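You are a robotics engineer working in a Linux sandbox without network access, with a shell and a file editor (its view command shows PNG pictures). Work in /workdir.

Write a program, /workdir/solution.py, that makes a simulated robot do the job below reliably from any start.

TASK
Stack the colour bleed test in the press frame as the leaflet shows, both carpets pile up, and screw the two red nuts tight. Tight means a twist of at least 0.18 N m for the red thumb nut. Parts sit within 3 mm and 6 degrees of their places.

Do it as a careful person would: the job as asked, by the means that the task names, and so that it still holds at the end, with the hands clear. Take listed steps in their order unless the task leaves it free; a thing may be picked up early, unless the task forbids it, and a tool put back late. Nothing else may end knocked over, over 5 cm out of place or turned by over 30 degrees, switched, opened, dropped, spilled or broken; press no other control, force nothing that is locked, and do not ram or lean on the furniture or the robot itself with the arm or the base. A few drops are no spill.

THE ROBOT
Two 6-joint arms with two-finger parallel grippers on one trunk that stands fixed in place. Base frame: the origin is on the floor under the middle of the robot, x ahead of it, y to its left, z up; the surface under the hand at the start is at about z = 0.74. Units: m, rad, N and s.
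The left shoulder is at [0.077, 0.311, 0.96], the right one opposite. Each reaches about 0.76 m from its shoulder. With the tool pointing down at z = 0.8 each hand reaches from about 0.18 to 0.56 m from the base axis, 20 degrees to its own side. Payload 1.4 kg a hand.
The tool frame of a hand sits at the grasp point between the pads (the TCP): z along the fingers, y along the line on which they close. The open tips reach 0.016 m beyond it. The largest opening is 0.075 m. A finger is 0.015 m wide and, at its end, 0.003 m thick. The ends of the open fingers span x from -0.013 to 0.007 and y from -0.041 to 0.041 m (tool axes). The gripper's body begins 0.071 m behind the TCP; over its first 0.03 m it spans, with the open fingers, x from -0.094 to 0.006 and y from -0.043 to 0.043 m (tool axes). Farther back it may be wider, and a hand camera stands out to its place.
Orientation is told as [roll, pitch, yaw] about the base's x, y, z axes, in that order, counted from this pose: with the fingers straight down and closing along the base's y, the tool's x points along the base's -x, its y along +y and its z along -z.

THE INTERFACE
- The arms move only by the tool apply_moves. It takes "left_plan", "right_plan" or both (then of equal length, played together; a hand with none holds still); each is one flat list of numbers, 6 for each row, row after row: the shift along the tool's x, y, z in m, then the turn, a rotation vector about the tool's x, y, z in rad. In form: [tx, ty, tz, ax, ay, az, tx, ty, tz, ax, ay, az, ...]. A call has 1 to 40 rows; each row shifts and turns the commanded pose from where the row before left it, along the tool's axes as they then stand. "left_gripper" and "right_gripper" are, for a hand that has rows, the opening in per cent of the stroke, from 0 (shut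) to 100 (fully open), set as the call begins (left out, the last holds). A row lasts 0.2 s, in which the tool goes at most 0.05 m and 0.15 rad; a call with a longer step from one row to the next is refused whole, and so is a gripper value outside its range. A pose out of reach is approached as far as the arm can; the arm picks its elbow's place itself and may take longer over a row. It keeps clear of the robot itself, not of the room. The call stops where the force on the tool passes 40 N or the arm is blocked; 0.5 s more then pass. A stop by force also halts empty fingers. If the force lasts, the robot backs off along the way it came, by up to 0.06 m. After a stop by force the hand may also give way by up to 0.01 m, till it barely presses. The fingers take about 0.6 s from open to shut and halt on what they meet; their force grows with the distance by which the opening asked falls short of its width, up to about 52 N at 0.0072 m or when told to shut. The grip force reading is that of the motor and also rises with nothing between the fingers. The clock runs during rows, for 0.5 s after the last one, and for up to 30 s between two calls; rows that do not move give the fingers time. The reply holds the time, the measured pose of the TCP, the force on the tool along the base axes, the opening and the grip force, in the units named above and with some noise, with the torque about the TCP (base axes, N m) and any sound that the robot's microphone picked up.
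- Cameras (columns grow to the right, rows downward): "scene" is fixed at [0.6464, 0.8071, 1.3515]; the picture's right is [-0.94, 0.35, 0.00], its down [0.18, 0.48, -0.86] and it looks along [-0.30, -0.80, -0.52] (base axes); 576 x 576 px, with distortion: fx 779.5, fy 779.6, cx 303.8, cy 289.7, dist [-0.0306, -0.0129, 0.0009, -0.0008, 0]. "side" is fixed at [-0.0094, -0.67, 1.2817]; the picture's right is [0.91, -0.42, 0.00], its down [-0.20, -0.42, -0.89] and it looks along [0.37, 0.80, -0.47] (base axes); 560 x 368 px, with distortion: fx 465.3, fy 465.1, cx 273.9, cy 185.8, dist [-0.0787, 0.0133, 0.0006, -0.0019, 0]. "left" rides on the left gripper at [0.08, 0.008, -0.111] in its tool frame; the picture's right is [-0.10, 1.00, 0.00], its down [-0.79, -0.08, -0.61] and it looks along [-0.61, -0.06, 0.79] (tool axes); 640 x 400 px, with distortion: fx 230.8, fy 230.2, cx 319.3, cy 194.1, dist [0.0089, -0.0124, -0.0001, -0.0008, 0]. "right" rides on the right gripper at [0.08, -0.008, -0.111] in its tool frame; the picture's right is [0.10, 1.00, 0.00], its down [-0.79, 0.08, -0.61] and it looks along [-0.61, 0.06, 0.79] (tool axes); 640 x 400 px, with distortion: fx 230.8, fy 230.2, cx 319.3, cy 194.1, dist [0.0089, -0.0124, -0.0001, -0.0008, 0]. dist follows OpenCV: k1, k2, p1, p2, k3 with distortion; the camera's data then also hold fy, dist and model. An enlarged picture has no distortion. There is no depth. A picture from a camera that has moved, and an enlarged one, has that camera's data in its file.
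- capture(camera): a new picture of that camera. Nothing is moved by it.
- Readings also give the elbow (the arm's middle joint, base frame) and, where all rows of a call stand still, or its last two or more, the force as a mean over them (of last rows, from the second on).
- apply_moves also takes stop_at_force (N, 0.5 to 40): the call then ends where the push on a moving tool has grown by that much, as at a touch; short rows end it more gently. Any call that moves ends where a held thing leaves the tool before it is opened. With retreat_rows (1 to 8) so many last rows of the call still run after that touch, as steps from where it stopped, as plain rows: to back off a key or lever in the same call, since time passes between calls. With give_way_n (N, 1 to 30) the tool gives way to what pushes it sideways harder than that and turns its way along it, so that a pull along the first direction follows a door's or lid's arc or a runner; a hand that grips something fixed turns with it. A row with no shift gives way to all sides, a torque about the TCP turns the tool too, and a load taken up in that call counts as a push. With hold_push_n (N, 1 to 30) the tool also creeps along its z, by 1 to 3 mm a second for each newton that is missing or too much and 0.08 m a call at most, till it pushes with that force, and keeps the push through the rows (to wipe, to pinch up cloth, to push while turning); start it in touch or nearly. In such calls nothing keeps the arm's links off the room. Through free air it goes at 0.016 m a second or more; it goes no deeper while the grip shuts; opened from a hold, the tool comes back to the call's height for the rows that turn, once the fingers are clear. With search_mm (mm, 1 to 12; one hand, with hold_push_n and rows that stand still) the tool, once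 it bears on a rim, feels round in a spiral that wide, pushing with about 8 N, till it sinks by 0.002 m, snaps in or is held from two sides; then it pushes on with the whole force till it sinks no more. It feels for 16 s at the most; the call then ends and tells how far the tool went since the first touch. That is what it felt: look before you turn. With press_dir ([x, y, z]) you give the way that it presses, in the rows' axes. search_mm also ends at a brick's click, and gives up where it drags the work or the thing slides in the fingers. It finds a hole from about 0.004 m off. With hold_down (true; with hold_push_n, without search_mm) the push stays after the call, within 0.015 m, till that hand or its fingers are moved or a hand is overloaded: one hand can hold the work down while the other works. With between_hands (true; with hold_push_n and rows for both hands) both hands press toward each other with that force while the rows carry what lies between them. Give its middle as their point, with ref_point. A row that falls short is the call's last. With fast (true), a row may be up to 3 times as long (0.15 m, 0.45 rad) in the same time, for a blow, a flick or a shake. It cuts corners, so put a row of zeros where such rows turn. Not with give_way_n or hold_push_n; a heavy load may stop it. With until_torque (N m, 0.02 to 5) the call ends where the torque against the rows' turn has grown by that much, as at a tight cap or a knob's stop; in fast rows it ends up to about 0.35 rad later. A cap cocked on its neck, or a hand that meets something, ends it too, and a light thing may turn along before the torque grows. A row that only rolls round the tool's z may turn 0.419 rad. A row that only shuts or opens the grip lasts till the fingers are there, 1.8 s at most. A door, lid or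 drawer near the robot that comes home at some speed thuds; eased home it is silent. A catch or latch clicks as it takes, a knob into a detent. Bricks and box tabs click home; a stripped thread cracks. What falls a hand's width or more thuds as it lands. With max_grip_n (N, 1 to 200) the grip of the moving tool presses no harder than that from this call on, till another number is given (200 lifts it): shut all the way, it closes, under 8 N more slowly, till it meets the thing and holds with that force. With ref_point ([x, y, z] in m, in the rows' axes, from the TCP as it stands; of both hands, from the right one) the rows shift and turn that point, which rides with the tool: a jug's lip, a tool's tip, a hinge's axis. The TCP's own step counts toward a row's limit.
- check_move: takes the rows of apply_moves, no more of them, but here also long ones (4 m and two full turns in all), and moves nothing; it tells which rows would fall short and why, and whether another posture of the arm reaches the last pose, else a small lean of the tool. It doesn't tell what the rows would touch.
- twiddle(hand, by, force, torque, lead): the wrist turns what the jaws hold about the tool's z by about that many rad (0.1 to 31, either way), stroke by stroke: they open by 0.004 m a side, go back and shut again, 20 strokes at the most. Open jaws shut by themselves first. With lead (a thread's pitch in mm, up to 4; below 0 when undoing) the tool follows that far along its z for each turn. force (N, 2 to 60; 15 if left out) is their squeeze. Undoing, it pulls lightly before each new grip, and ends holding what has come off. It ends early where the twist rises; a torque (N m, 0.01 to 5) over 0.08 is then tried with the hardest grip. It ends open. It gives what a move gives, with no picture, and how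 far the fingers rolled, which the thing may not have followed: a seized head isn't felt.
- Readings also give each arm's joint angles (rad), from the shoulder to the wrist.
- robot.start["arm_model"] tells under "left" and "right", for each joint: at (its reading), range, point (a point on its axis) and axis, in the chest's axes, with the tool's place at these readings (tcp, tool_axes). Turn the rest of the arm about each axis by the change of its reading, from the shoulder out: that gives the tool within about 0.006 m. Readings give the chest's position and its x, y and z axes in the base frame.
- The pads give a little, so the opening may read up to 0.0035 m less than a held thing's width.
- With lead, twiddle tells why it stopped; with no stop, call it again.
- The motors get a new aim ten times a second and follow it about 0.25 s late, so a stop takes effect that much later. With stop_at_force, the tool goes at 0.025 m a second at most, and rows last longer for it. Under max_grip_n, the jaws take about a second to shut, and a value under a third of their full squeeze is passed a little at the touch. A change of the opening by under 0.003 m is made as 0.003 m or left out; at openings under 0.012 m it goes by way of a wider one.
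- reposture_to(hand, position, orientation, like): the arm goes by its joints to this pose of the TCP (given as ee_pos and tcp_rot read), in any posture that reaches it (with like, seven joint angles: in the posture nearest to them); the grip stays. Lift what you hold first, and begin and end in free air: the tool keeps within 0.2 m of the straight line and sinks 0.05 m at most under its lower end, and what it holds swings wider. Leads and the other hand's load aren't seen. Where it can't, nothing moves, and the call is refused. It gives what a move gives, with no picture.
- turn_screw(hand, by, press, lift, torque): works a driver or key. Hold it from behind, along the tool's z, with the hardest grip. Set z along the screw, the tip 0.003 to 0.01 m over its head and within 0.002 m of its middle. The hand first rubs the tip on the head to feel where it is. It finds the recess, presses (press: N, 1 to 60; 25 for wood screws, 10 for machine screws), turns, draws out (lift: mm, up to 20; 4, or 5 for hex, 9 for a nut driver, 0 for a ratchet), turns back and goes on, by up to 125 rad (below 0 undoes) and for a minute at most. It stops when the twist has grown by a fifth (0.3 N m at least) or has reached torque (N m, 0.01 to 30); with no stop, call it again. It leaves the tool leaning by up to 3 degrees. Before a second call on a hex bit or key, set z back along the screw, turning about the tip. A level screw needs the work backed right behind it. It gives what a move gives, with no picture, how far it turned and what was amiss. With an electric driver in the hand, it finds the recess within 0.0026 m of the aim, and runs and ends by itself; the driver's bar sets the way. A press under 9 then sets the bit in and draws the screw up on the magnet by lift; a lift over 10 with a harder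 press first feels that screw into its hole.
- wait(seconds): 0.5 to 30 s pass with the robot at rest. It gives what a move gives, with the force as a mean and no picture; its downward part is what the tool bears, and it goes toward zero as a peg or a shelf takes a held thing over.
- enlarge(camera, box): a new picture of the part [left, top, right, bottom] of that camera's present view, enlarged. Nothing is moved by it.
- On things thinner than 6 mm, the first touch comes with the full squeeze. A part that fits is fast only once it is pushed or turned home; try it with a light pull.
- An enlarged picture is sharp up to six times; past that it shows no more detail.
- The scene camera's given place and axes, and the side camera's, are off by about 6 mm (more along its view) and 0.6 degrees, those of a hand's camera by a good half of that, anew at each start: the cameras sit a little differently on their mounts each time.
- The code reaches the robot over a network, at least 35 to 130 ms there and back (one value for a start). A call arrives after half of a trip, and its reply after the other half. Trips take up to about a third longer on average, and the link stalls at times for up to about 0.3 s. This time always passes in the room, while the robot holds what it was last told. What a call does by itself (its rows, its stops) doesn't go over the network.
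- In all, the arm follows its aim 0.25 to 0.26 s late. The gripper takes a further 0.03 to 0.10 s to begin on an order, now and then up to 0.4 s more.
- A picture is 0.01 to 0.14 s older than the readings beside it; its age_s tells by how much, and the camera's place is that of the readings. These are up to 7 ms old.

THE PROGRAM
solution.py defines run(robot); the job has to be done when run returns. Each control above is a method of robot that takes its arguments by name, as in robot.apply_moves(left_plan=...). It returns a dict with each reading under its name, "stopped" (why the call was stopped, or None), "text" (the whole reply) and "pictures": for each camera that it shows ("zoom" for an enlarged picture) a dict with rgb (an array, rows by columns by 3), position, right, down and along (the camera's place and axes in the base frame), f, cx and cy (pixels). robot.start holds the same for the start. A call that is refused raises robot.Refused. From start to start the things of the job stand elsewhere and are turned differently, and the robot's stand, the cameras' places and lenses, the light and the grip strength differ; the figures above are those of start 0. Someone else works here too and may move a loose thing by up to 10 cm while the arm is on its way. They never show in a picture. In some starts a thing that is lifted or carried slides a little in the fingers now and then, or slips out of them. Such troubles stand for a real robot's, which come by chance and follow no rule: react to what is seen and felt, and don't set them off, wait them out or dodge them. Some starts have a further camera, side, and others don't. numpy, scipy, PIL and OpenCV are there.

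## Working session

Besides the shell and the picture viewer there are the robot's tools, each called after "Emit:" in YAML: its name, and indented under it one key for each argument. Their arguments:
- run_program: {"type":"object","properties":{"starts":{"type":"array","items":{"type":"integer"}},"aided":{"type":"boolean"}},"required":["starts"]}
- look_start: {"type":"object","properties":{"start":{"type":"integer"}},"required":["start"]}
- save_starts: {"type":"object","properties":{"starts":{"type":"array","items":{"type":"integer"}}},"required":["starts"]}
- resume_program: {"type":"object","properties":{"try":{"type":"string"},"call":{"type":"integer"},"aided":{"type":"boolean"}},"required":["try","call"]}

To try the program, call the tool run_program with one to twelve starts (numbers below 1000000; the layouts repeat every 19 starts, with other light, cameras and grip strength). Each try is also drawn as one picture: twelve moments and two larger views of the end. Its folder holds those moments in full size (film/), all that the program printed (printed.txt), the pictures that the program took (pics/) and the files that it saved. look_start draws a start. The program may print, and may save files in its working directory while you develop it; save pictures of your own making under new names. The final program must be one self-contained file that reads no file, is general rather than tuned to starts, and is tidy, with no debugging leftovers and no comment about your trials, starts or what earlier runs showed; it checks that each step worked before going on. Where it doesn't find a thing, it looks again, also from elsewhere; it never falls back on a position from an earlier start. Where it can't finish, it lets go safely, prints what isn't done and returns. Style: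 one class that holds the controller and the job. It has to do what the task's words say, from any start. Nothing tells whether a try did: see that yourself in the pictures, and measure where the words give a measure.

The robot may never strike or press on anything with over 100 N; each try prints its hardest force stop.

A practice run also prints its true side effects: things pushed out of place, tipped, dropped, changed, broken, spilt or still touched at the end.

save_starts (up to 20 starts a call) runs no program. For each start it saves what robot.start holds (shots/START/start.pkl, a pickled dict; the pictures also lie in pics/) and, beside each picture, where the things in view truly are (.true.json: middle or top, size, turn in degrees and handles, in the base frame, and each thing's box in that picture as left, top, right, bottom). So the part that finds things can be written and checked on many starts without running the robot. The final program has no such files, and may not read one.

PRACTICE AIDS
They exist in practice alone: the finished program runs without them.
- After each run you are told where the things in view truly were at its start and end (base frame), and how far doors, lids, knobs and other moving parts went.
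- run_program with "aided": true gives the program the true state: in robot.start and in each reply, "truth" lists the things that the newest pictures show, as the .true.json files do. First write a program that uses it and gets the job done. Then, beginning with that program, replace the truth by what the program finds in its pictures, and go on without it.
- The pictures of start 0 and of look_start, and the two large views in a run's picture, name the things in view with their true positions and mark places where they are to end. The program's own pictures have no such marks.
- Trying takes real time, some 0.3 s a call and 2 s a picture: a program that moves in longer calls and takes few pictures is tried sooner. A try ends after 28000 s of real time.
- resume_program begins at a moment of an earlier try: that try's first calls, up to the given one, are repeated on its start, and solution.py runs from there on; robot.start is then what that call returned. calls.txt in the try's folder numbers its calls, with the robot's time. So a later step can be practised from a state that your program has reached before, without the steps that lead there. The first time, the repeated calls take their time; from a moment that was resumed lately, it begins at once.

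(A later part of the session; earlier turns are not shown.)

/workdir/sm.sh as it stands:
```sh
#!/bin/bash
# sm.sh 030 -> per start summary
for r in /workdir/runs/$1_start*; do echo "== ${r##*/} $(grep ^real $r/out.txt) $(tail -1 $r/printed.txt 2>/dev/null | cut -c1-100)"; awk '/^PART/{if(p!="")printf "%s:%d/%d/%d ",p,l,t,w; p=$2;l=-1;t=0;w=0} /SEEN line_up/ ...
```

Emit:
run_program:
  starts: [2014,2017,2020,2023,2024,2028,2030,2034,2038,2045,2046,2048]
  aided: true

```text
start 2014: the program ran to its end; ended at 1344 s after 711 calls; force stops 0; side effects: none; picture: runs/033_start2014/film.png
truly, at the start (base frame, m): red carpet specimen middle [0.31, 0.208, 0.757], turned -81.0 degrees; white felt pad middle [0.385, 0.217, 0.755], turned -80.0 degrees; amber divider plate middle [0.418, -0.179, 0.755], turned -95.0 degrees; blue carpet specimen middle [0.343, -0.175, 0.757], turned -91.0 degrees; white felt pad middle [0.459, 0.226, 0.755], turned -85.0 degrees; pressure bar middle [0.217, 0.152, 0.754], turned -86.0 degrees; press load middle [0.218, -0.186, 0.771], turned -147.0 degrees; red thumb nut middle [0.473, 0.01, 0.75], turned 32.0 degrees; red thumb nut middle [0.258, -0.101, 0.75], turned 90.0 degrees; specimen rest middle [0.385, 0.217, 0.746], turned -83.0 degrees; specimen rest middle [0.38, -0.177, 0.746], turned -93.0 degrees; press frame middle [0.385, 0.025, 0.783], turned -90.0 degrees; blue tube plug middle [0.306, 0.453, 0.747], turned 1.0 degrees; blue tube plug middle [0.226, 0.453, 0.747], turned 1.0 degrees; leaflet middle [0.649, -0.054, 0.873], turned -87.0 degrees
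truly, at the end (base frame, m): red carpet specimen middle [0.384, 0.024, 0.76], turned -90.0 degrees; white felt pad middle [0.384, 0.025, 0.768], turned -90.0 degrees; amber divider plate middle [0.384, 0.026, 0.773], turned -90.0 degrees; blue carpet specimen middle [0.385, 0.024, 0.781], turned -90.0 degrees; white felt pad middle [0.385, 0.025, 0.789], turned -90.0 degrees; pressure bar middle [0.385, 0.026, 0.805], turned -90.0 degrees; press load middle [0.386, 0.026, 0.832], turned 155.0 degrees; red thumb nut middle [0.384, 0.097, 0.811], turned 47.0 degrees; red thumb nut middle [0.385, -0.047, 0.811], turned 85.0 degrees; blue tube plug middle [0.226, 0.453, 0.747], turned 1.0 degrees; blue tube plug middle [0.306, 0.453, 0.747], turned 1.0 degrees; specimen rest middle [0.385, 0.217, 0.746], turned -83.0 degrees; green tube plug middle [0.266, 0.633, 0.747], turned 1.0 degrees; green tube plug middle [0.186, 0.633, 0.747], turned 1.0 degrees; yellow tube plug middle [0.346, 0.633, 0.747], turned 1.0 degrees; specimen rest middle [0.38, -0.177, 0.746], turned -93.0 degrees
The test is stacked and both thumb nuts are tight.

start 2017: the program ran to its end; ended at 1368 s after 734 calls; force stops 0; side effects: none; picture: runs/033_start2017/film.png
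truly, at the start (base frame, m): red carpet specimen middle [0.34, 0.174, 0.757], turned -99.0 degrees; white felt pad middle [0.413, 0.159, 0.755], turned -98.0 degrees; amber divider plate middle [0.489, -0.254, 0.755], turned -81.0 degrees; blue carpet specimen middle [0.416, -0.269, 0.757], turned -77.0 degrees; white felt pad middle [0.487, 0.144, 0.755], turned -103.0 degrees; pressure bar middle [0.529, -0.067, 0.754], turned 95.0 degrees; press load middle [0.247, -0.112, 0.771], turned -123.0 degrees; red thumb nut middle [0.342, -0.028, 0.75], turned -81.0 degrees; red thumb nut middle [0.354, -0.081, 0.75], turned -140.0 degrees; specimen rest middle [0.413, 0.159, 0.746], turned -101.0 degrees; press frame middle [0.435, -0.075, 0.783], turned -90.0 degrees; specimen rest middle [0.453, -0.262, 0.746], turned -79.0 degrees; blue tube plug middle [0.356, 0.353, 0.747], turned 1.0 degrees; blue tube plug middle [0.276, 0.353, 0.747], turned 1.0 degrees; leaflet middle [0.686, -0.093, 0.873], turned -92.0 degrees
truly, at the end (base frame, m): red carpet specimen middle [0.434, -0.075, 0.76], turned -90.0 degrees; white felt pad middle [0.436, -0.075, 0.789], turned -90.0 degrees; amber divider plate middle [0.435, -0.075, 0.773], turned -90.0 degrees; blue carpet specimen middle [0.435, -0.075, 0.781], turned -90.0 degrees; white felt pad middle [0.434, -0.075, 0.768], turned -90.0 degrees; pressure bar middle [0.435, -0.076, 0.805], turned 90.0 degrees; press load middle [0.435, -0.076, 0.832], turned -124.0 degrees; red thumb nut middle [0.435, -0.003, 0.811], turned -78.0 degrees; red thumb nut middle [0.435, -0.147, 0.811], turned -163.0 degrees; blue tube plug middle [0.276, 0.353, 0.747], turned 1.0 degrees; blue tube plug middle [0.356, 0.353, 0.747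], turned 1.0 degrees; green tube plug middle [0.236, 0.533, 0.747], turned 1.0 degrees; green tube plug middle [0.316, 0.533, 0.747], turned 1.0 degrees; yellow tube plug middle [0.396, 0.533, 0.747], turned 1.0 degrees; specimen rest middle [0.453, -0.262, 0.746], turned -79.0 degrees; specimen rest middle [0.413, 0.159, 0.746], turned -101.0 degrees
Mishap: the amber plate slipped out of the fingers.
The test is stacked and both thumb nuts are tight.

start 2020: the program ran to its end; ended at 1236 s after 674 calls; force stops 0; side effects: none; picture: runs/033_start2020/film.png
truly, at the start (base frame, m): red carpet specimen middle [0.256, 0.266, 0.757], turned -73.0 degrees; white felt pad middle [0.328, 0.285, 0.755], turned -72.0 degrees; amber divider plate middle [0.427, -0.094, 0.755], turned -69.0 degrees; blue carpet specimen middle [0.358, -0.124, 0.757], turned -65.0 degrees; white felt pad middle [0.401, 0.304, 0.755], turned -77.0 degrees; pressure bar middle [0.226, 0.044, 0.754], turned -109.0 degrees; press load middle [0.491, 0.021, 0.771], turned 71.0 degrees; red thumb nut middle [0.498, 0.107, 0.75], turned 29.0 degrees; red thumb nut middle [0.257, -0.109, 0.75], turned -38.0 degrees; specimen rest middle [0.393, -0.109, 0.746], turned -67.0 degrees; press frame middle [0.385, 0.075, 0.783], turned -90.0 degrees; specimen rest middle [0.328, 0.285, 0.746], turned -75.0 degrees; blue tube plug middle [0.306, 0.503, 0.747], turned 1.0 degrees; blue tube plug middle [0.226, 0.503, 0.747], turned 1.0 degrees; leaflet middle [0.682, 0.054, 0.873], turned -84.0 degrees
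truly, at the end (base frame, m): red carpet specimen middle [0.386, 0.076, 0.76], turned -90.0 degrees; white felt pad middle [0.386, 0.074, 0.789], turned -90.0 degrees; amber divider plate middle [0.385, 0.076, 0.773], turned -90.0 degrees; blue carpet specimen middle [0.385, 0.075, 0.781], turned -90.0 degrees; white felt pad middle [0.385, 0.074, 0.768], turned -90.0 degrees; pressure bar middle [0.385, 0.075, 0.805], turned -90.0 degrees; press load middle [0.386, 0.074, 0.832], turned 71.0 degrees; red thumb nut middle [0.386, 0.147, 0.811], turned 39.0 degrees; red thumb nut middle [0.385, 0.003, 0.811], turned -54.0 degrees; blue tube plug middle [0.226, 0.503, 0.747], turned 1.0 degrees; blue tube plug middle [0.306, 0.503, 0.747], turned 1.0 degrees; specimen rest middle [0.328, 0.285, 0.746], turned -75.0 degrees; green tube plug middle [0.266, 0.683, 0.747], turned 1.0 degrees; green tube plug middle [0.186, 0.683, 0.747], turned 1.0 degrees; red carpet strip middle [0.075, -0.662, 0.788], turned -180.0 degrees; yellow tube plug middle [0.346, 0.683, 0.747], turned 1.0 degrees
The test is stacked and both thumb nuts are tight.

start 2023: the program ran to its end; ended at 1270 s after 683 calls; force stops 0; side effects: none; picture: runs/033_start2023/film.png
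truly, at the start (base frame, m): red carpet specimen middle [0.281, 0.269, 0.757], turned -61.0 degrees; white felt pad middle [0.348, 0.303, 0.755], turned -60.0 degrees; amber divider plate middle [0.436, -0.115, 0.755], turned -83.0 degrees; blue carpet specimen middle [0.362, -0.127, 0.757], turned -79.0 degrees; white felt pad middle [0.415, 0.337, 0.755], turned -65.0 degrees; pressure bar middle [0.251, 0.061, 0.754], turned 100.0 degrees; press load middle [0.279, -0.106, 0.771], turned 62.0 degrees; red thumb nut middle [0.281, -0.184, 0.75], turned -21.0 degrees; red thumb nut middle [0.495, -0.028, 0.75], turned -92.0 degrees; specimen rest middle [0.348, 0.303, 0.746], turned -63.0 degrees; press frame middle [0.385, 0.075, 0.783], turned -90.0 degrees; specimen rest middle [0.399, -0.121, 0.746], turned -81.0 degrees; blue tube plug middle [0.306, 0.503, 0.747], turned 1.0 degrees; blue tube plug middle [0.226, 0.503, 0.747], turned 1.0 degrees; leaflet middle [0.697, 0.025, 0.873], turned -93.0 degrees
truly, at the end (base frame, m): red carpet specimen middle [0.385, 0.075, 0.76], turned -90.0 degrees; white felt pad middle [0.386, 0.074, 0.789], turned -90.0 degrees; amber divider plate middle [0.386, 0.076, 0.773], turned -90.0 degrees; blue carpet specimen middle [0.386, 0.075, 0.781], turned -90.0 degrees; white felt pad middle [0.385, 0.076, 0.768], turned -90.0 degrees; pressure bar middle [0.386, 0.075, 0.805], turned 90.0 degrees; press load middle [0.386, 0.075, 0.832], turned 65.0 degrees; red thumb nut middle [0.385, 0.003, 0.811], turned -30.0 degrees; red thumb nut middle [0.385, 0.147, 0.811], turned -87.0 degrees; blue tube plug middle [0.226, 0.503, 0.747], turned 1.0 degrees; blue tube plug middle [0.306, 0.503, 0.747], turned 1.0 degrees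; specimen rest middle [0.348, 0.303, 0.746], turned -63.0 degrees; red carpet strip middle [0.075, -0.662, 0.788], turned -180.0 degrees; green tube plug middle [0.266, 0.683, 0.747], turned 1.0 degrees; green tube plug middle [0.186, 0.683, 0.747], turned 1.0 degrees; yellow tube plug middle [0.346, 0.683, 0.747], turned 1.0 degrees
Mishap: the press load slipped out of the fingers.
The test is stacked and both thumb nuts are tight.

start 2024: the program ran to its end; ended at 1221 s after 687 calls; force stops 0; side effects: none; picture: runs/033_start2024/film.png
truly, at the start (base frame, m): red carpet specimen middle [0.413, 0.142, 0.757], turned -76.0 degrees; white felt pad middle [0.486, 0.158, 0.755], turned -75.0 degrees; amber divider plate middle [0.488, -0.194, 0.755], turned -93.0 degrees; blue carpet specimen middle [0.413, -0.193, 0.757], turned -89.0 degrees; white felt pad middle [0.559, 0.173, 0.755], turned -80.0 degrees; pressure bar middle [0.25, 0.097, 0.754], turned -86.0 degrees; press load middle [0.276, -0.198, 0.771], turned 44.0 degrees; red thumb nut middle [0.257, -0.03, 0.75], turned -82.0 degrees; red thumb nut middle [0.31, -0.128, 0.75], turned -14.0 degrees; specimen rest middle [0.45, -0.194, 0.746], turned -91.0 degrees; press frame middle [0.435, -0.025, 0.783], turned -90.0 degrees; specimen rest middle [0.486, 0.158, 0.746], turned -78.0 degrees; blue tube plug middle [0.276, 0.403, 0.747], turned 1.0 degrees; blue tube plug middle [0.356, 0.403, 0.747], turned 1.0 degrees
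truly, at the end (base frame, m): red carpet specimen middle [0.435, -0.025, 0.76], turned -90.0 degrees; white felt pad middle [0.435, -0.026, 0.79], turned -90.0 degrees; amber divider plate middle [0.434, -0.024, 0.774], turned -90.0 degrees; blue carpet specimen middle [0.434, -0.024, 0.782], turned -90.0 degrees; white felt pad middle [0.434, -0.025, 0.768], turned -90.0 degrees; pressure bar middle [0.435, -0.026, 0.807], turned -91.0 degrees; press load middle [0.435, -0.025, 0.834], turned 50.0 degrees; red thumb nut middle [0.434, 0.047, 0.812], turned -160.0 degrees; red thumb nut middle [0.435, -0.097, 0.813], turned -55.0 degrees; blue tube plug middle [0.276, 0.403, 0.747], turned 1.0 degrees; blue tube plug middle [0.356, 0.403, 0.747], turned 1.0 degrees; green tube plug middle [0.236, 0.583, 0.747], turned 1.0 degrees; green tube plug middle [0.316, 0.583, 0.747], turned 1.0 degrees; yellow tube plug middle [0.396, 0.583, 0.747], turned 1.0 degrees; specimen rest middle [0.45, -0.194, 0.746], turned -91.0 degrees; specimen rest middle [0.485, 0.158, 0.746], turned -78.0 degrees
The test is stacked and both thumb nuts are tight.

start 2028: the program ran to its end; ended at 1628 s after 820 calls; force stops 0; side effects: none; picture: runs/033_start2028/film.png
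truly, at the start (base frame, m): red carpet specimen middle [0.346, 0.092, 0.757], turned -53.0 degrees; white felt pad middle [0.408, 0.135, 0.755], turned -52.0 degrees; amber divider plate middle [0.475, -0.248, 0.755], turned -92.0 degrees; blue carpet specimen middle [0.4, -0.248, 0.757], turned -88.0 degrees; white felt pad middle [0.469, 0.178, 0.755], turned -57.0 degrees; pressure bar middle [0.304, -0.067, 0.754], turned 117.0 degrees; press load middle [0.239, -0.297, 0.771], turned -1.0 degrees; red thumb nut middle [0.387, -0.353, 0.75], turned -37.0 degrees; red thumb nut middle [0.324, -0.257, 0.75], turned 176.0 degrees; specimen rest middle [0.438, -0.248, 0.746], turned -90.0 degrees; press frame middle [0.435, -0.075, 0.783], turned -90.0 degrees; specimen rest middle [0.408, 0.135, 0.746], turned -55.0 degrees; leaflet middle [0.68, -0.081, 0.873], turned -98.0 degrees; blue tube plug middle [0.276, 0.353, 0.747], turned 1.0 degrees; blue tube plug middle [0.356, 0.353, 0.747], turned 1.0 degrees
truly, at the end (base frame, m): red carpet specimen middle [0.438, -0.077, 0.76], turned -91.0 degrees; white felt pad middle [0.439, -0.077, 0.789], turned -91.0 degrees; amber divider plate middle [0.439, -0.075, 0.773], turned -91.0 degrees; blue carpet specimen middle [0.438, -0.076, 0.781], turned -91.0 degrees; white felt pad middle [0.438, -0.077, 0.768], turned -91.0 degrees; pressure bar middle [0.439, -0.075, 0.805], turned 89.0 degrees; press load middle [0.438, -0.075, 0.832], turned 1.0 degrees; red thumb nut middle [0.437, -0.148, 0.811], turned -38.0 degrees; red thumb nut middle [0.439, -0.004, 0.811], turned 172.0 degrees; blue tube plug middle [0.276, 0.353, 0.747], turned 1.0 degrees; green tube plug middle [0.236, 0.533, 0.747], turned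 1.0 degrees; blue tube plug middle [0.356, 0.353, 0.747], turned 1.0 degrees; green tube plug middle [0.316, 0.533, 0.747], turned 1.0 degrees; yellow tube plug middle [0.396, 0.533, 0.747], turned 1.0 degrees; specimen rest middle [0.438, -0.248, 0.746], turned -90.0 degrees; press frame middle [0.438, -0.076, 0.783], turned -91.0 degrees
Mishap: the white felt does not go into its place.
Mishap: the left hand has no clear way.
Mishap: the white felt is not where it was.
The test is stacked and both thumb nuts are tight.

start 2030: the program ran to its end; ended at 1286 s after 691 calls; force stops 0; side effects: none; picture: runs/033_start2030/film.png
truly, at the start (base frame, m): red carpet specimen middle [0.277, 0.106, 0.757], turned -94.0 degrees; white felt pad middle [0.352, 0.098, 0.755], turned -93.0 degrees; amber divider plate middle [0.445, -0.27, 0.755], turned -96.0 degrees; blue carpet specimen middle [0.37, -0.265, 0.757], turned -92.0 degrees; white felt pad middle [0.426, 0.089, 0.755], turned -98.0 degrees; pressure bar middle [0.204, -0.228, 0.754], turned -88.0 degrees; press load middle [0.315, -0.359, 0.771], turned 178.0 degrees; red thumb nut middle [0.296, -0.189, 0.75], turned 162.0 degrees; red thumb nut middle [0.378, -0.364, 0.75], turned -176.0 degrees; press frame middle [0.385, -0.075, 0.783], turned -90.0 degrees; specimen rest middle [0.352, 0.098, 0.746], turned -96.0 degrees; specimen rest middle [0.408, -0.267, 0.746], turned -94.0 degrees; blue tube plug middle [0.306, 0.353, 0.747], turned 1.0 degrees; blue tube plug middle [0.226, 0.353, 0.747], turned 1.0 degrees; leaflet middle [0.676, -0.031, 0.873], turned -87.0 degrees
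truly, at the end (base frame, m): red carpet specimen middle [0.385, -0.076, 0.76], turned -90.0 degrees; white felt pad middle [0.386, -0.075, 0.789], turned -90.0 degrees; amber divider plate middle [0.386, -0.074, 0.773], turned -90.0 degrees; blue carpet specimen middle [0.386, -0.074, 0.781], turned -90.0 degrees; white felt pad middle [0.386, -0.076, 0.768], turned -90.0 degrees; pressure bar middle [0.385, -0.074, 0.805], turned -90.0 degrees; press load middle [0.386, -0.074, 0.832], turned 179.0 degrees; red thumb nut middle [0.385, -0.003, 0.812], turned -177.0 degrees; red thumb nut middle [0.385, -0.147, 0.811], turned -177.0 degrees; blue tube plug middle [0.226, 0.353, 0.747], turned 1.0 degrees; blue tube plug middle [0.306, 0.353, 0.747], turned 1.0 degrees; green tube plug middle [0.266, 0.533, 0.747], turned 1.0 degrees; green tube plug middle [0.186, 0.533, 0.747], turned 1.0 degrees; yellow tube plug middle [0.346, 0.533, 0.747], turned 1.0 degrees; specimen rest middle [0.408, -0.267, 0.746], turned -94.0 degrees; specimen rest middle [0.352, 0.098, 0.746], turned -96.0 degrees
Mishap: the thumb nut is not where it was.
The test is stacked and both thumb nuts are tight.

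start 2034: the program ran to its end; ended at 1224 s after 671 calls; force stops 0; side effects: none; picture: runs/033_start2034/film.png
truly, at the start (base frame, m): red carpet specimen middle [0.426, 0.209, 0.757], turned -83.0 degrees; white felt pad middle [0.501, 0.216, 0.755], turned -82.0 degrees; amber divider plate middle [0.578, -0.184, 0.755], turned -89.0 degrees; blue carpet specimen middle [0.503, -0.188, 0.757], turned -85.0 degrees; white felt pad middle [0.576, 0.223, 0.755], turned -87.0 degrees; pressure bar middle [0.31, 0.036, 0.754], turned -77.0 degrees; press load middle [0.557, -0.33, 0.771], turned -49.0 degrees; red thumb nut middle [0.333, -0.285, 0.75], turned -125.0 degrees; red thumb nut middle [0.38, -0.185, 0.75], turned -163.0 degrees; blue tube plug middle [0.326, 0.403, 0.747], turned 1.0 degrees; blue tube plug middle [0.406, 0.403, 0.747], turned 1.0 degrees; green tube plug middle [0.286, 0.583, 0.747], turned 1.0 degrees; green tube plug middle [0.366, 0.583, 0.747], turned 1.0 degrees; yellow tube plug middle [0.446, 0.583, 0.747], turned 1.0 degrees; red carpet strip middle [0.175, -0.762, 0.788], turned -180.0 degrees; cream carpet strip middle [0.085, -0.762, 0.788], turned -180.0 degrees
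truly, at the end (base frame, m): red carpet specimen middle [0.485, -0.025, 0.76], turned -90.0 degrees; white felt pad middle [0.486, -0.026, 0.768], turned -90.0 degrees; amber divider plate middle [0.486, -0.025, 0.774], turned -90.0 degrees; blue carpet specimen middle [0.485, -0.025, 0.782], turned -89.0 degrees; white felt pad middle [0.485, -0.026, 0.79], turned -89.0 degrees; pressure bar middle [0.485, -0.026, 0.806], turned -90.0 degrees; press load middle [0.485, -0.025, 0.833], turned -52.0 degrees; red thumb nut middle [0.485, -0.097, 0.812], turned 175.0 degrees; red thumb nut middle [0.485, 0.047, 0.812], turned 133.0 degrees; blue tube plug middle [0.326, 0.403, 0.747], turned 1.0 degrees; blue tube plug middle [0.406, 0.403, 0.747], turned 1.0 degrees; green tube plug middle [0.286, 0.583, 0.747], turned 1.0 degrees; green tube plug middle [0.366, 0.583, 0.747], turned 1.0 degrees; yellow tube plug middle [0.446, 0.583, 0.747], turned 1.0 degrees; specimen rest middle [0.501, 0.216, 0.746], turned -85.0 degrees; red carpet strip middle [0.175, -0.762, 0.788], turned -180.0 degrees
The test is stacked and both thumb nuts are tight.

start 2038: the program ran to its end; ended at 1315 s after 717 calls; force stops 0; side effects: none; picture: runs/033_start2038/film.png
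truly, at the start (base frame, m): red carpet specimen middle [0.236, 0.162, 0.757], turned -96.0 degrees; white felt pad middle [0.31, 0.152, 0.755], turned -95.0 degrees; amber divider plate middle [0.481, -0.234, 0.755], turned -85.0 degrees; blue carpet specimen middle [0.406, -0.243, 0.757], turned -81.0 degrees; white felt pad middle [0.384, 0.141, 0.755], turned -100.0 degrees; pressure bar middle [0.236, -0.072, 0.754], turned -127.0 degrees; press load middle [0.3, -0.294, 0.771], turned 138.0 degrees; red thumb nut middle [0.482, 0.014, 0.75], turned -19.0 degrees; red thumb nut middle [0.319, -0.216, 0.75], turned 109.0 degrees; specimen rest middle [0.31, 0.152, 0.746], turned -98.0 degrees; press frame middle [0.385, -0.025, 0.783], turned -90.0 degrees; specimen rest middle [0.443, -0.239, 0.746], turned -83.0 degrees; leaflet middle [0.635, -0.043, 0.873], turned -89.0 degrees; blue tube plug middle [0.306, 0.403, 0.747], turned 1.0 degrees; blue tube plug middle [0.226, 0.403, 0.747], turned 1.0 degrees
truly, at the end (base frame, m): red carpet specimen middle [0.384, -0.024, 0.76], turned -90.0 degrees; white felt pad middle [0.384, -0.025, 0.768], turned -90.0 degrees; amber divider plate middle [0.386, -0.025, 0.773], turned -90.0 degrees; blue carpet specimen middle [0.385, -0.025, 0.781], turned -90.0 degrees; white felt pad middle [0.386, -0.025, 0.789], turned -90.0 degrees; pressure bar middle [0.385, -0.024, 0.805], turned -90.0 degrees; press load middle [0.386, -0.024, 0.832], turned 144.0 degrees; red thumb nut middle [0.385, 0.047, 0.811], turned -10.0 degrees; red thumb nut middle [0.385, -0.097, 0.811], turned 97.0 degrees; blue tube plug middle [0.226, 0.403, 0.747], turned 1.0 degrees; blue tube plug middle [0.306, 0.403, 0.747], turned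 1.0 degrees; green tube plug middle [0.266, 0.583, 0.747], turned 1.0 degrees; green tube plug middle [0.186, 0.583, 0.747], turned 1.0 degrees; yellow tube plug middle [0.346, 0.583, 0.747], turned 1.0 degrees; specimen rest middle [0.31, 0.152, 0.746], turned -98.0 degrees; specimen rest middle [0.443, -0.239, 0.746], turned -83.0 degrees
Mishap: the press load slipped out of the fingers.
The test is stacked and both thumb nuts are tight.

start 2045: the program ran to its end; ended at 1365 s after 721 calls; force stops 0; side effects: none; picture: runs/033_start2045/film.png
truly, at the start (base frame, m): red carpet specimen middle [0.233, 0.156, 0.757], turned -53.0 degrees; white felt pad middle [0.294, 0.199, 0.755], turned -52.0 degrees; amber divider plate middle [0.454, -0.215, 0.755], turned -82.0 degrees; blue carpet specimen middle [0.38, -0.229, 0.757], turned -78.0 degrees; white felt pad middle [0.356, 0.242, 0.755], turned -57.0 degrees; pressure bar middle [0.202, -0.009, 0.754], turned 74.0 degrees; press load middle [0.298, -0.171, 0.771], turned -167.0 degrees; red thumb nut middle [0.301, -0.092, 0.75], turned 73.0 degrees; red thumb nut middle [0.199, -0.273, 0.75], turned 115.0 degrees; specimen rest middle [0.294, 0.199, 0.746], turned -55.0 degrees; press frame middle [0.385, -0.025, 0.783], turned -90.0 degrees; specimen rest middle [0.417, -0.222, 0.746], turned -80.0 degrees; leaflet middle [0.605, -0.02, 0.873], turned -90.0 degrees; blue tube plug middle [0.306, 0.403, 0.747], turned 1.0 degrees; blue tube plug middle [0.226, 0.403, 0.747], turned 1.0 degrees
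truly, at the end (base frame, m): red carpet specimen middle [0.384, -0.025, 0.76], turned -90.0 degrees; white felt pad middle [0.385, -0.024, 0.768], turned -90.0 degrees; amber divider plate middle [0.385, -0.025, 0.773], turned -90.0 degrees; blue carpet specimen middle [0.385, -0.024, 0.781], turned -90.0 degrees; white felt pad middle [0.386, -0.026, 0.789], turned -90.0 degrees; pressure bar middle [0.386, -0.025, 0.805], turned 90.0 degrees; press load middle [0.386, -0.024, 0.832], turned -170.0 degrees; red thumb nut middle [0.385, 0.047, 0.811], turned 63.0 degrees; red thumb nut middle [0.385, -0.097, 0.811], turned 42.0 degrees; blue tube plug middle [0.226, 0.403, 0.747], turned 1.0 degrees; blue tube plug middle [0.306, 0.403, 0.747], turned 1.0 degrees; green tube plug middle [0.266, 0.583, 0.747], turned 1.0 degrees; green tube plug middle [0.186, 0.583, 0.747], turned 1.0 degrees; specimen rest middle [0.294, 0.199, 0.746], turned -55.0 degrees; yellow tube plug middle [0.346, 0.583, 0.747], turned 1.0 degrees; specimen rest middle [0.417, -0.222, 0.746], turned -80.0 degrees
The test is stacked and both thumb nuts are tight.

start 2046: the program ran to its end; ended at 1498 s after 815 calls; force stops 1, the hardest at 40 N; side effects: none; picture: runs/033_start2046/film.png
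truly, at the start (base frame, m): red carpet specimen middle [0.387, 0.182, 0.757], turned -66.0 degrees; white felt pad middle [0.457, 0.21, 0.755], turned -65.0 degrees; amber divider plate middle [0.551, -0.251, 0.755], turned -83.0 degrees; blue carpet specimen middle [0.477, -0.263, 0.757], turned -79.0 degrees; white felt pad middle [0.526, 0.239, 0.755], turned -70.0 degrees; pressure bar middle [0.288, 0.107, 0.754], turned -88.0 degrees; press load middle [0.298, -0.178, 0.771], turned 88.0 degrees; red thumb nut middle [0.617, -0.097, 0.75], turned -142.0 degrees; red thumb nut middle [0.408, -0.202, 0.75], turned -36.0 degrees; specimen rest middle [0.457, 0.21, 0.746], turned -68.0 degrees; press frame middle [0.485, -0.025, 0.783], turned -90.0 degrees; red carpet strip middle [0.175, -0.762, 0.788], turned -180.0 degrees; cream carpet strip middle [0.085, -0.762, 0.788], turned -180.0 degrees; blue tube plug middle [0.326, 0.403, 0.747], turned 1.0 degrees; red carpet strip middle [0.175, -0.808, 0.788], turned 180.0 degrees; blue tube plug middle [0.406, 0.403, 0.747], turned 1.0 degrees
truly, at the end (base frame, m): red carpet specimen middle [0.504, -0.035, 0.76], turned -93.0 degrees; white felt pad middle [0.504, -0.035, 0.768], turned -93.0 degrees; amber divider plate middle [0.504, -0.034, 0.773], turned -93.0 degrees; blue carpet specimen middle [0.505, -0.035, 0.781], turned -93.0 degrees; white felt pad middle [0.504, -0.033, 0.789], turned -93.0 degrees; pressure bar middle [0.505, -0.034, 0.805], turned -93.0 degrees; press load middle [0.504, -0.034, 0.832], turned 92.0 degrees; red thumb nut middle [0.508, 0.038, 0.811], turned -136.0 degrees; red thumb nut middle [0.5, -0.106, 0.811], turned -47.0 degrees; blue tube plug middle [0.326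, 0.403, 0.747], turned 1.0 degrees; blue tube plug middle [0.406, 0.403, 0.747], turned 1.0 degrees; green tube plug middle [0.366, 0.583, 0.747], turned 1.0 degrees; yellow tube plug middle [0.446, 0.583, 0.747], turned 1.0 degrees; specimen rest middle [0.457, 0.21, 0.746], turned -68.0 degrees; specimen rest middle [0.513, -0.257, 0.746], turned -81.0 degrees; red carpet strip middle [0.175, -0.762, 0.788], turned -180.0 degrees
Mishap: the white felt does not go into its place.
Mishap: the left hand has no clear way.
Mishap: the press frame is not seen in its place.
The test is stacked and both thumb nuts are tight.

start 2048: the program ran to its end; ended at 1392 s after 771 calls; force stops 0; side effects: none; picture: runs/033_start2048/film.png
truly, at the start (base frame, m): red carpet specimen middle [0.429, 0.179, 0.757], turned -87.0 degrees; white felt pad middle [0.504, 0.18, 0.755], turned -86.0 degrees; amber divider plate middle [0.492, -0.239, 0.755], turned -98.0 degrees; blue carpet specimen middle [0.417, -0.231, 0.757], turned -94.0 degrees; white felt pad middle [0.579, 0.18, 0.755], turned -91.0 degrees; pressure bar middle [0.345, 0.091, 0.754], turned -83.0 degrees; press load middle [0.6, -0.32, 0.771], turned 111.0 degrees; red thumb nut middle [0.364, -0.051, 0.75], turned -73.0 degrees; red thumb nut middle [0.43, -0.01, 0.75], turned -85.0 degrees; specimen rest middle [0.504, 0.18, 0.746], turned -89.0 degrees; press frame middle [0.535, -0.025, 0.783], turned -90.0 degrees; specimen rest middle [0.454, -0.235, 0.746], turned -96.0 degrees; blue tube plug middle [0.376, 0.403, 0.747], turned 1.0 degrees; blue tube plug middle [0.456, 0.403, 0.747], turned 1.0 degrees
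truly, at the end (base frame, m): red carpet specimen middle [0.534, -0.024, 0.76], turned -90.0 degrees; white felt pad middle [0.535, -0.025, 0.79], turned -90.0 degrees; amber divider plate middle [0.534, -0.026, 0.774], turned -90.0 degrees; blue carpet specimen middle [0.534, -0.025, 0.782], turned -90.0 degrees; white felt pad middle [0.536, -0.026, 0.768], turned -90.0 degrees; pressure bar middle [0.536, -0.026, 0.806], turned -90.0 degrees; press load middle [0.536, -0.025, 0.833], turned 122.0 degrees; red thumb nut middle [0.535, -0.097, 0.813], turned -123.0 degrees; red thumb nut middle [0.535, 0.047, 0.812], turned -167.0 degrees; blue tube plug middle [0.376, 0.403, 0.747], turned 1.0 degrees; green tube plug middle [0.336, 0.583, 0.747], turned 1.0 degrees; blue tube plug middle [0.456, 0.403, 0.747], turned 1.0 degrees; green tube plug middle [0.416, 0.583, 0.747], turned 1.0 degrees; specimen rest middle [0.454, -0.235, 0.746], turned -96.0 degrees; yellow tube plug middle [0.496, 0.583, 0.747], turned 1.0 degrees; red carpet strip middle [0.225, -0.762, 0.788], turned -180.0 degrees
Mishap: the white felt does not lie right.
The test is stacked and both thumb nuts are tight.
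```

```bash
cd /workdir && ls && ./sm.sh 033 | head -100
```

```text
cal.py
cal1.pkl
cal2.py
cal3.py
cal4.py
cal5.py
core.py
devbase.py
drops.py
dry.py
dv.py
e10.py
e11.py
e12.py
e13.py
e14.py
e15.py
e16.py
e17.py
e4.py
e5.py
e6.py
e7.py
e8.py
e9.py
ev1.py
free23.pkl
full.py
job_a.py
job_b.py
job_c.py
job_d.py
kin.py
lag2.py
lag3.py
lagdata.py
lg.sh
lib.py
mk.sh
mkset.py
montage.py
old
pics
runs
set23.pkl
shots
sm.sh
solution.py
start0
t10.py
t11.py
t12.py
t13.py
t14.py
t15.py
t16.py
t17.py
t18.py
t19.py
t20.py
t21.py
t30.py
t31.py
t32.py
t33.py
t34.py
t35.py
t36.py
t37.py
t38.py
t39.py
t40.py
t41.py
t42.py
t43.py
t44.py
t45.py
t46.py
t47.py
t48.pkl
t48.py
t49.py
t50.py
t8.py
t9.py
truth.py
view
vis0.py
vs.py
== 033_start2014 real 1484 cpu 133 sim 1344.0 calls 711 The test is stacked and both thumb nuts are tight.
0:1/1/0 1:3/1/0 2:5/1/0 3:1/1/0 4:3/1/0 5:4/2/1 6:2/1/0 7:2/1/0 8:3/1/0 
== 033_start2017 real 1589 cpu 146 sim 1368.4 calls 734 The test is stacked and both thumb nuts are tight.
0:2/1/0 1:3/1/0 2:2/1/0 3:1/1/0 4:5/1/0 5:3/1/0 6:2/1/0 7:3/1/1 8:2/1/0 
 P2 REGROUP 209 Trouble('the amber plate slipped out of the fingers')
 P2 TRUTH FOUND amber plate true [ 70. -177. 15.] -89.0 0 mine-true [-0.3 0.2 1.1] yaw -88.5 tilt 0.1
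== 033_start2020 real 1425 cpu 133 sim 1235.5 calls 674 The test is stacked and both thumb nuts are tight.
0:2/1/0 1:1/1/1 2:3/1/0 3:3/1/0 4:3/1/0 5:4/1/0 6:3/1/0 7:1/1/0 8:3/1/0 
== 033_start2023 real 1382 cpu 132 sim 1269.9 calls 683 The test is stacked and both thumb nuts are tight.
0:1/1/0 1:2/1/0 2:2/1/0 3:3/1/0 4:1/1/0 5:3/1/0 6:2/1/1 7:3/1/0 8:1/1/0 
 P6 REGROUP 377 Trouble('the press load slipped out of the fingers')
 P6 TRUTH FOUND press load true [-125. -175. 31.] 64.0 0 mine-true [ 0.4 -0.2 -0.9] yaw -90.1 tilt 0.2
== 033_start2024 real 1391 cpu 125 sim 1221.0 calls 687 The test is stacked and both thumb nuts are tight.
0:1/1/0 1:3/1/0 2:2/1/1 3:2/1/0 4:3/1/0 5:4/1/0 6:2/1/0 7:4/2/2 8:2/1/1 
== 033_start2028 real 1811 cpu 162 sim 1627.9 calls 820 The test is stacked and both thumb nuts are tight.
0:3/1/0 1:11/1/0 2:3/1/0 3:2/1/0 4:3/1/0 5:3/1/0 6:2/1/0 7:4/3/3 8:1/1/0 
 P1 REGROUP 224 Trouble('the white felt does not go into its place')
 P1 REGROUP 229 Trouble('the left hand has no clear way')
 P4 REGROUP 390 Trouble('the white felt is not where it was')
 P4 TRUTH FOUND white felt true [ 26.5 199.5 15. ] -25.0 0 mine-true [ 0.2 -0.6 -0.6] yaw -23.7 tilt 0.0
== 033_start2030 real 1413 cpu 132 sim 1285.5 calls 691 The test is stacked and both thumb nuts are tight.
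0:2/1/0 1:2/1/0 2:1/1/0 3:1/1/0 4:4/2/1 5:2/1/1 6:2/1/0 7:1/1/0 8:3/1/1 
 P7 REGROUP 425 Trouble('the thumb nut is not where it was')
 P7 TRUTH FOUND thumb nut true [-105. -23. 10.] 159.0 0 mine-true [ 0.5 -0.9 -1. ] yaw -92.1 tilt 0.1
== 033_start2034 real 1419 cpu 122 sim 1224.2 calls 671 The test is stacked and both thumb nuts are tight.
0:2/1/0 1:2/1/0 2:3/1/0 3:2/1/0 4:2/1/0 5:3/1/0 6:2/1/0 7:3/1/0 8:1/1/1 
== 033_start2038 real 1459 cpu 151 sim 1315.3 calls 717 The test is stacked and both thumb nuts are tight.
0:4/1/0 1:5/1/0 2:1/1/0 3:2/1/0 4:1/1/0 5:3/1/0 6:1/1/0 7:2/1/0 8:4/1/1 
 P6 REGROUP 398 Trouble('the press load slipped out of the fingers')
 P6 TRUTH FOUND press load true [ -99. -267. 31.] 140.0 0 mine-true [ 0.1 -1.5 -0.2] yaw -93.7 tilt 0.2
== 033_start2045 real 1499 cpu 159 sim 1365.1 calls 721 The test is stacked and both thumb nuts are tight.
0:3/1/0 1:1/1/0 2:2/1/0 3:3/1/0 4:2/1/0 5:4/1/0 6:3/1/0 7:4/1/0 8:2/1/0 
== 033_start2046 real 1705 cpu 161 sim 1497.7 calls 815 The test is stacked and both thumb nuts are tight.
0:3/1/1 1:2/1/0 2:4/1/0 3:2/1/0 4:13/1/0 5:3/1/0 6:2/1/0 7:2/1/0 8:2/1/1 
 P4 REGROUP 359 Trouble('the white felt does not go into its place')
 P4 REGROUP 364 Trouble('the left hand has no clear way')
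 P4 REGROUP 398 Trouble('the press frame is not seen in its place')
== 033_start2048 real 1598 cpu 139 sim 1391.8 calls 771 The test is stacked and both thumb nuts are tight.
0:2/1/0 1:2/1/1 2:2/1/0 3:2/1/0 4:4/2/0 5:3/1/0 6:3/1/1 7:2/1/2 8:3/1/1 
 P4 REGROUP 319 Trouble('the white felt does not lie right')
 P4 TRUTH FOUND white felt true [ 2. -3. 52.] -89.0 2 mine-true [-0.4 0.4 -2.9] yaw -88.6 tilt 4.4
```

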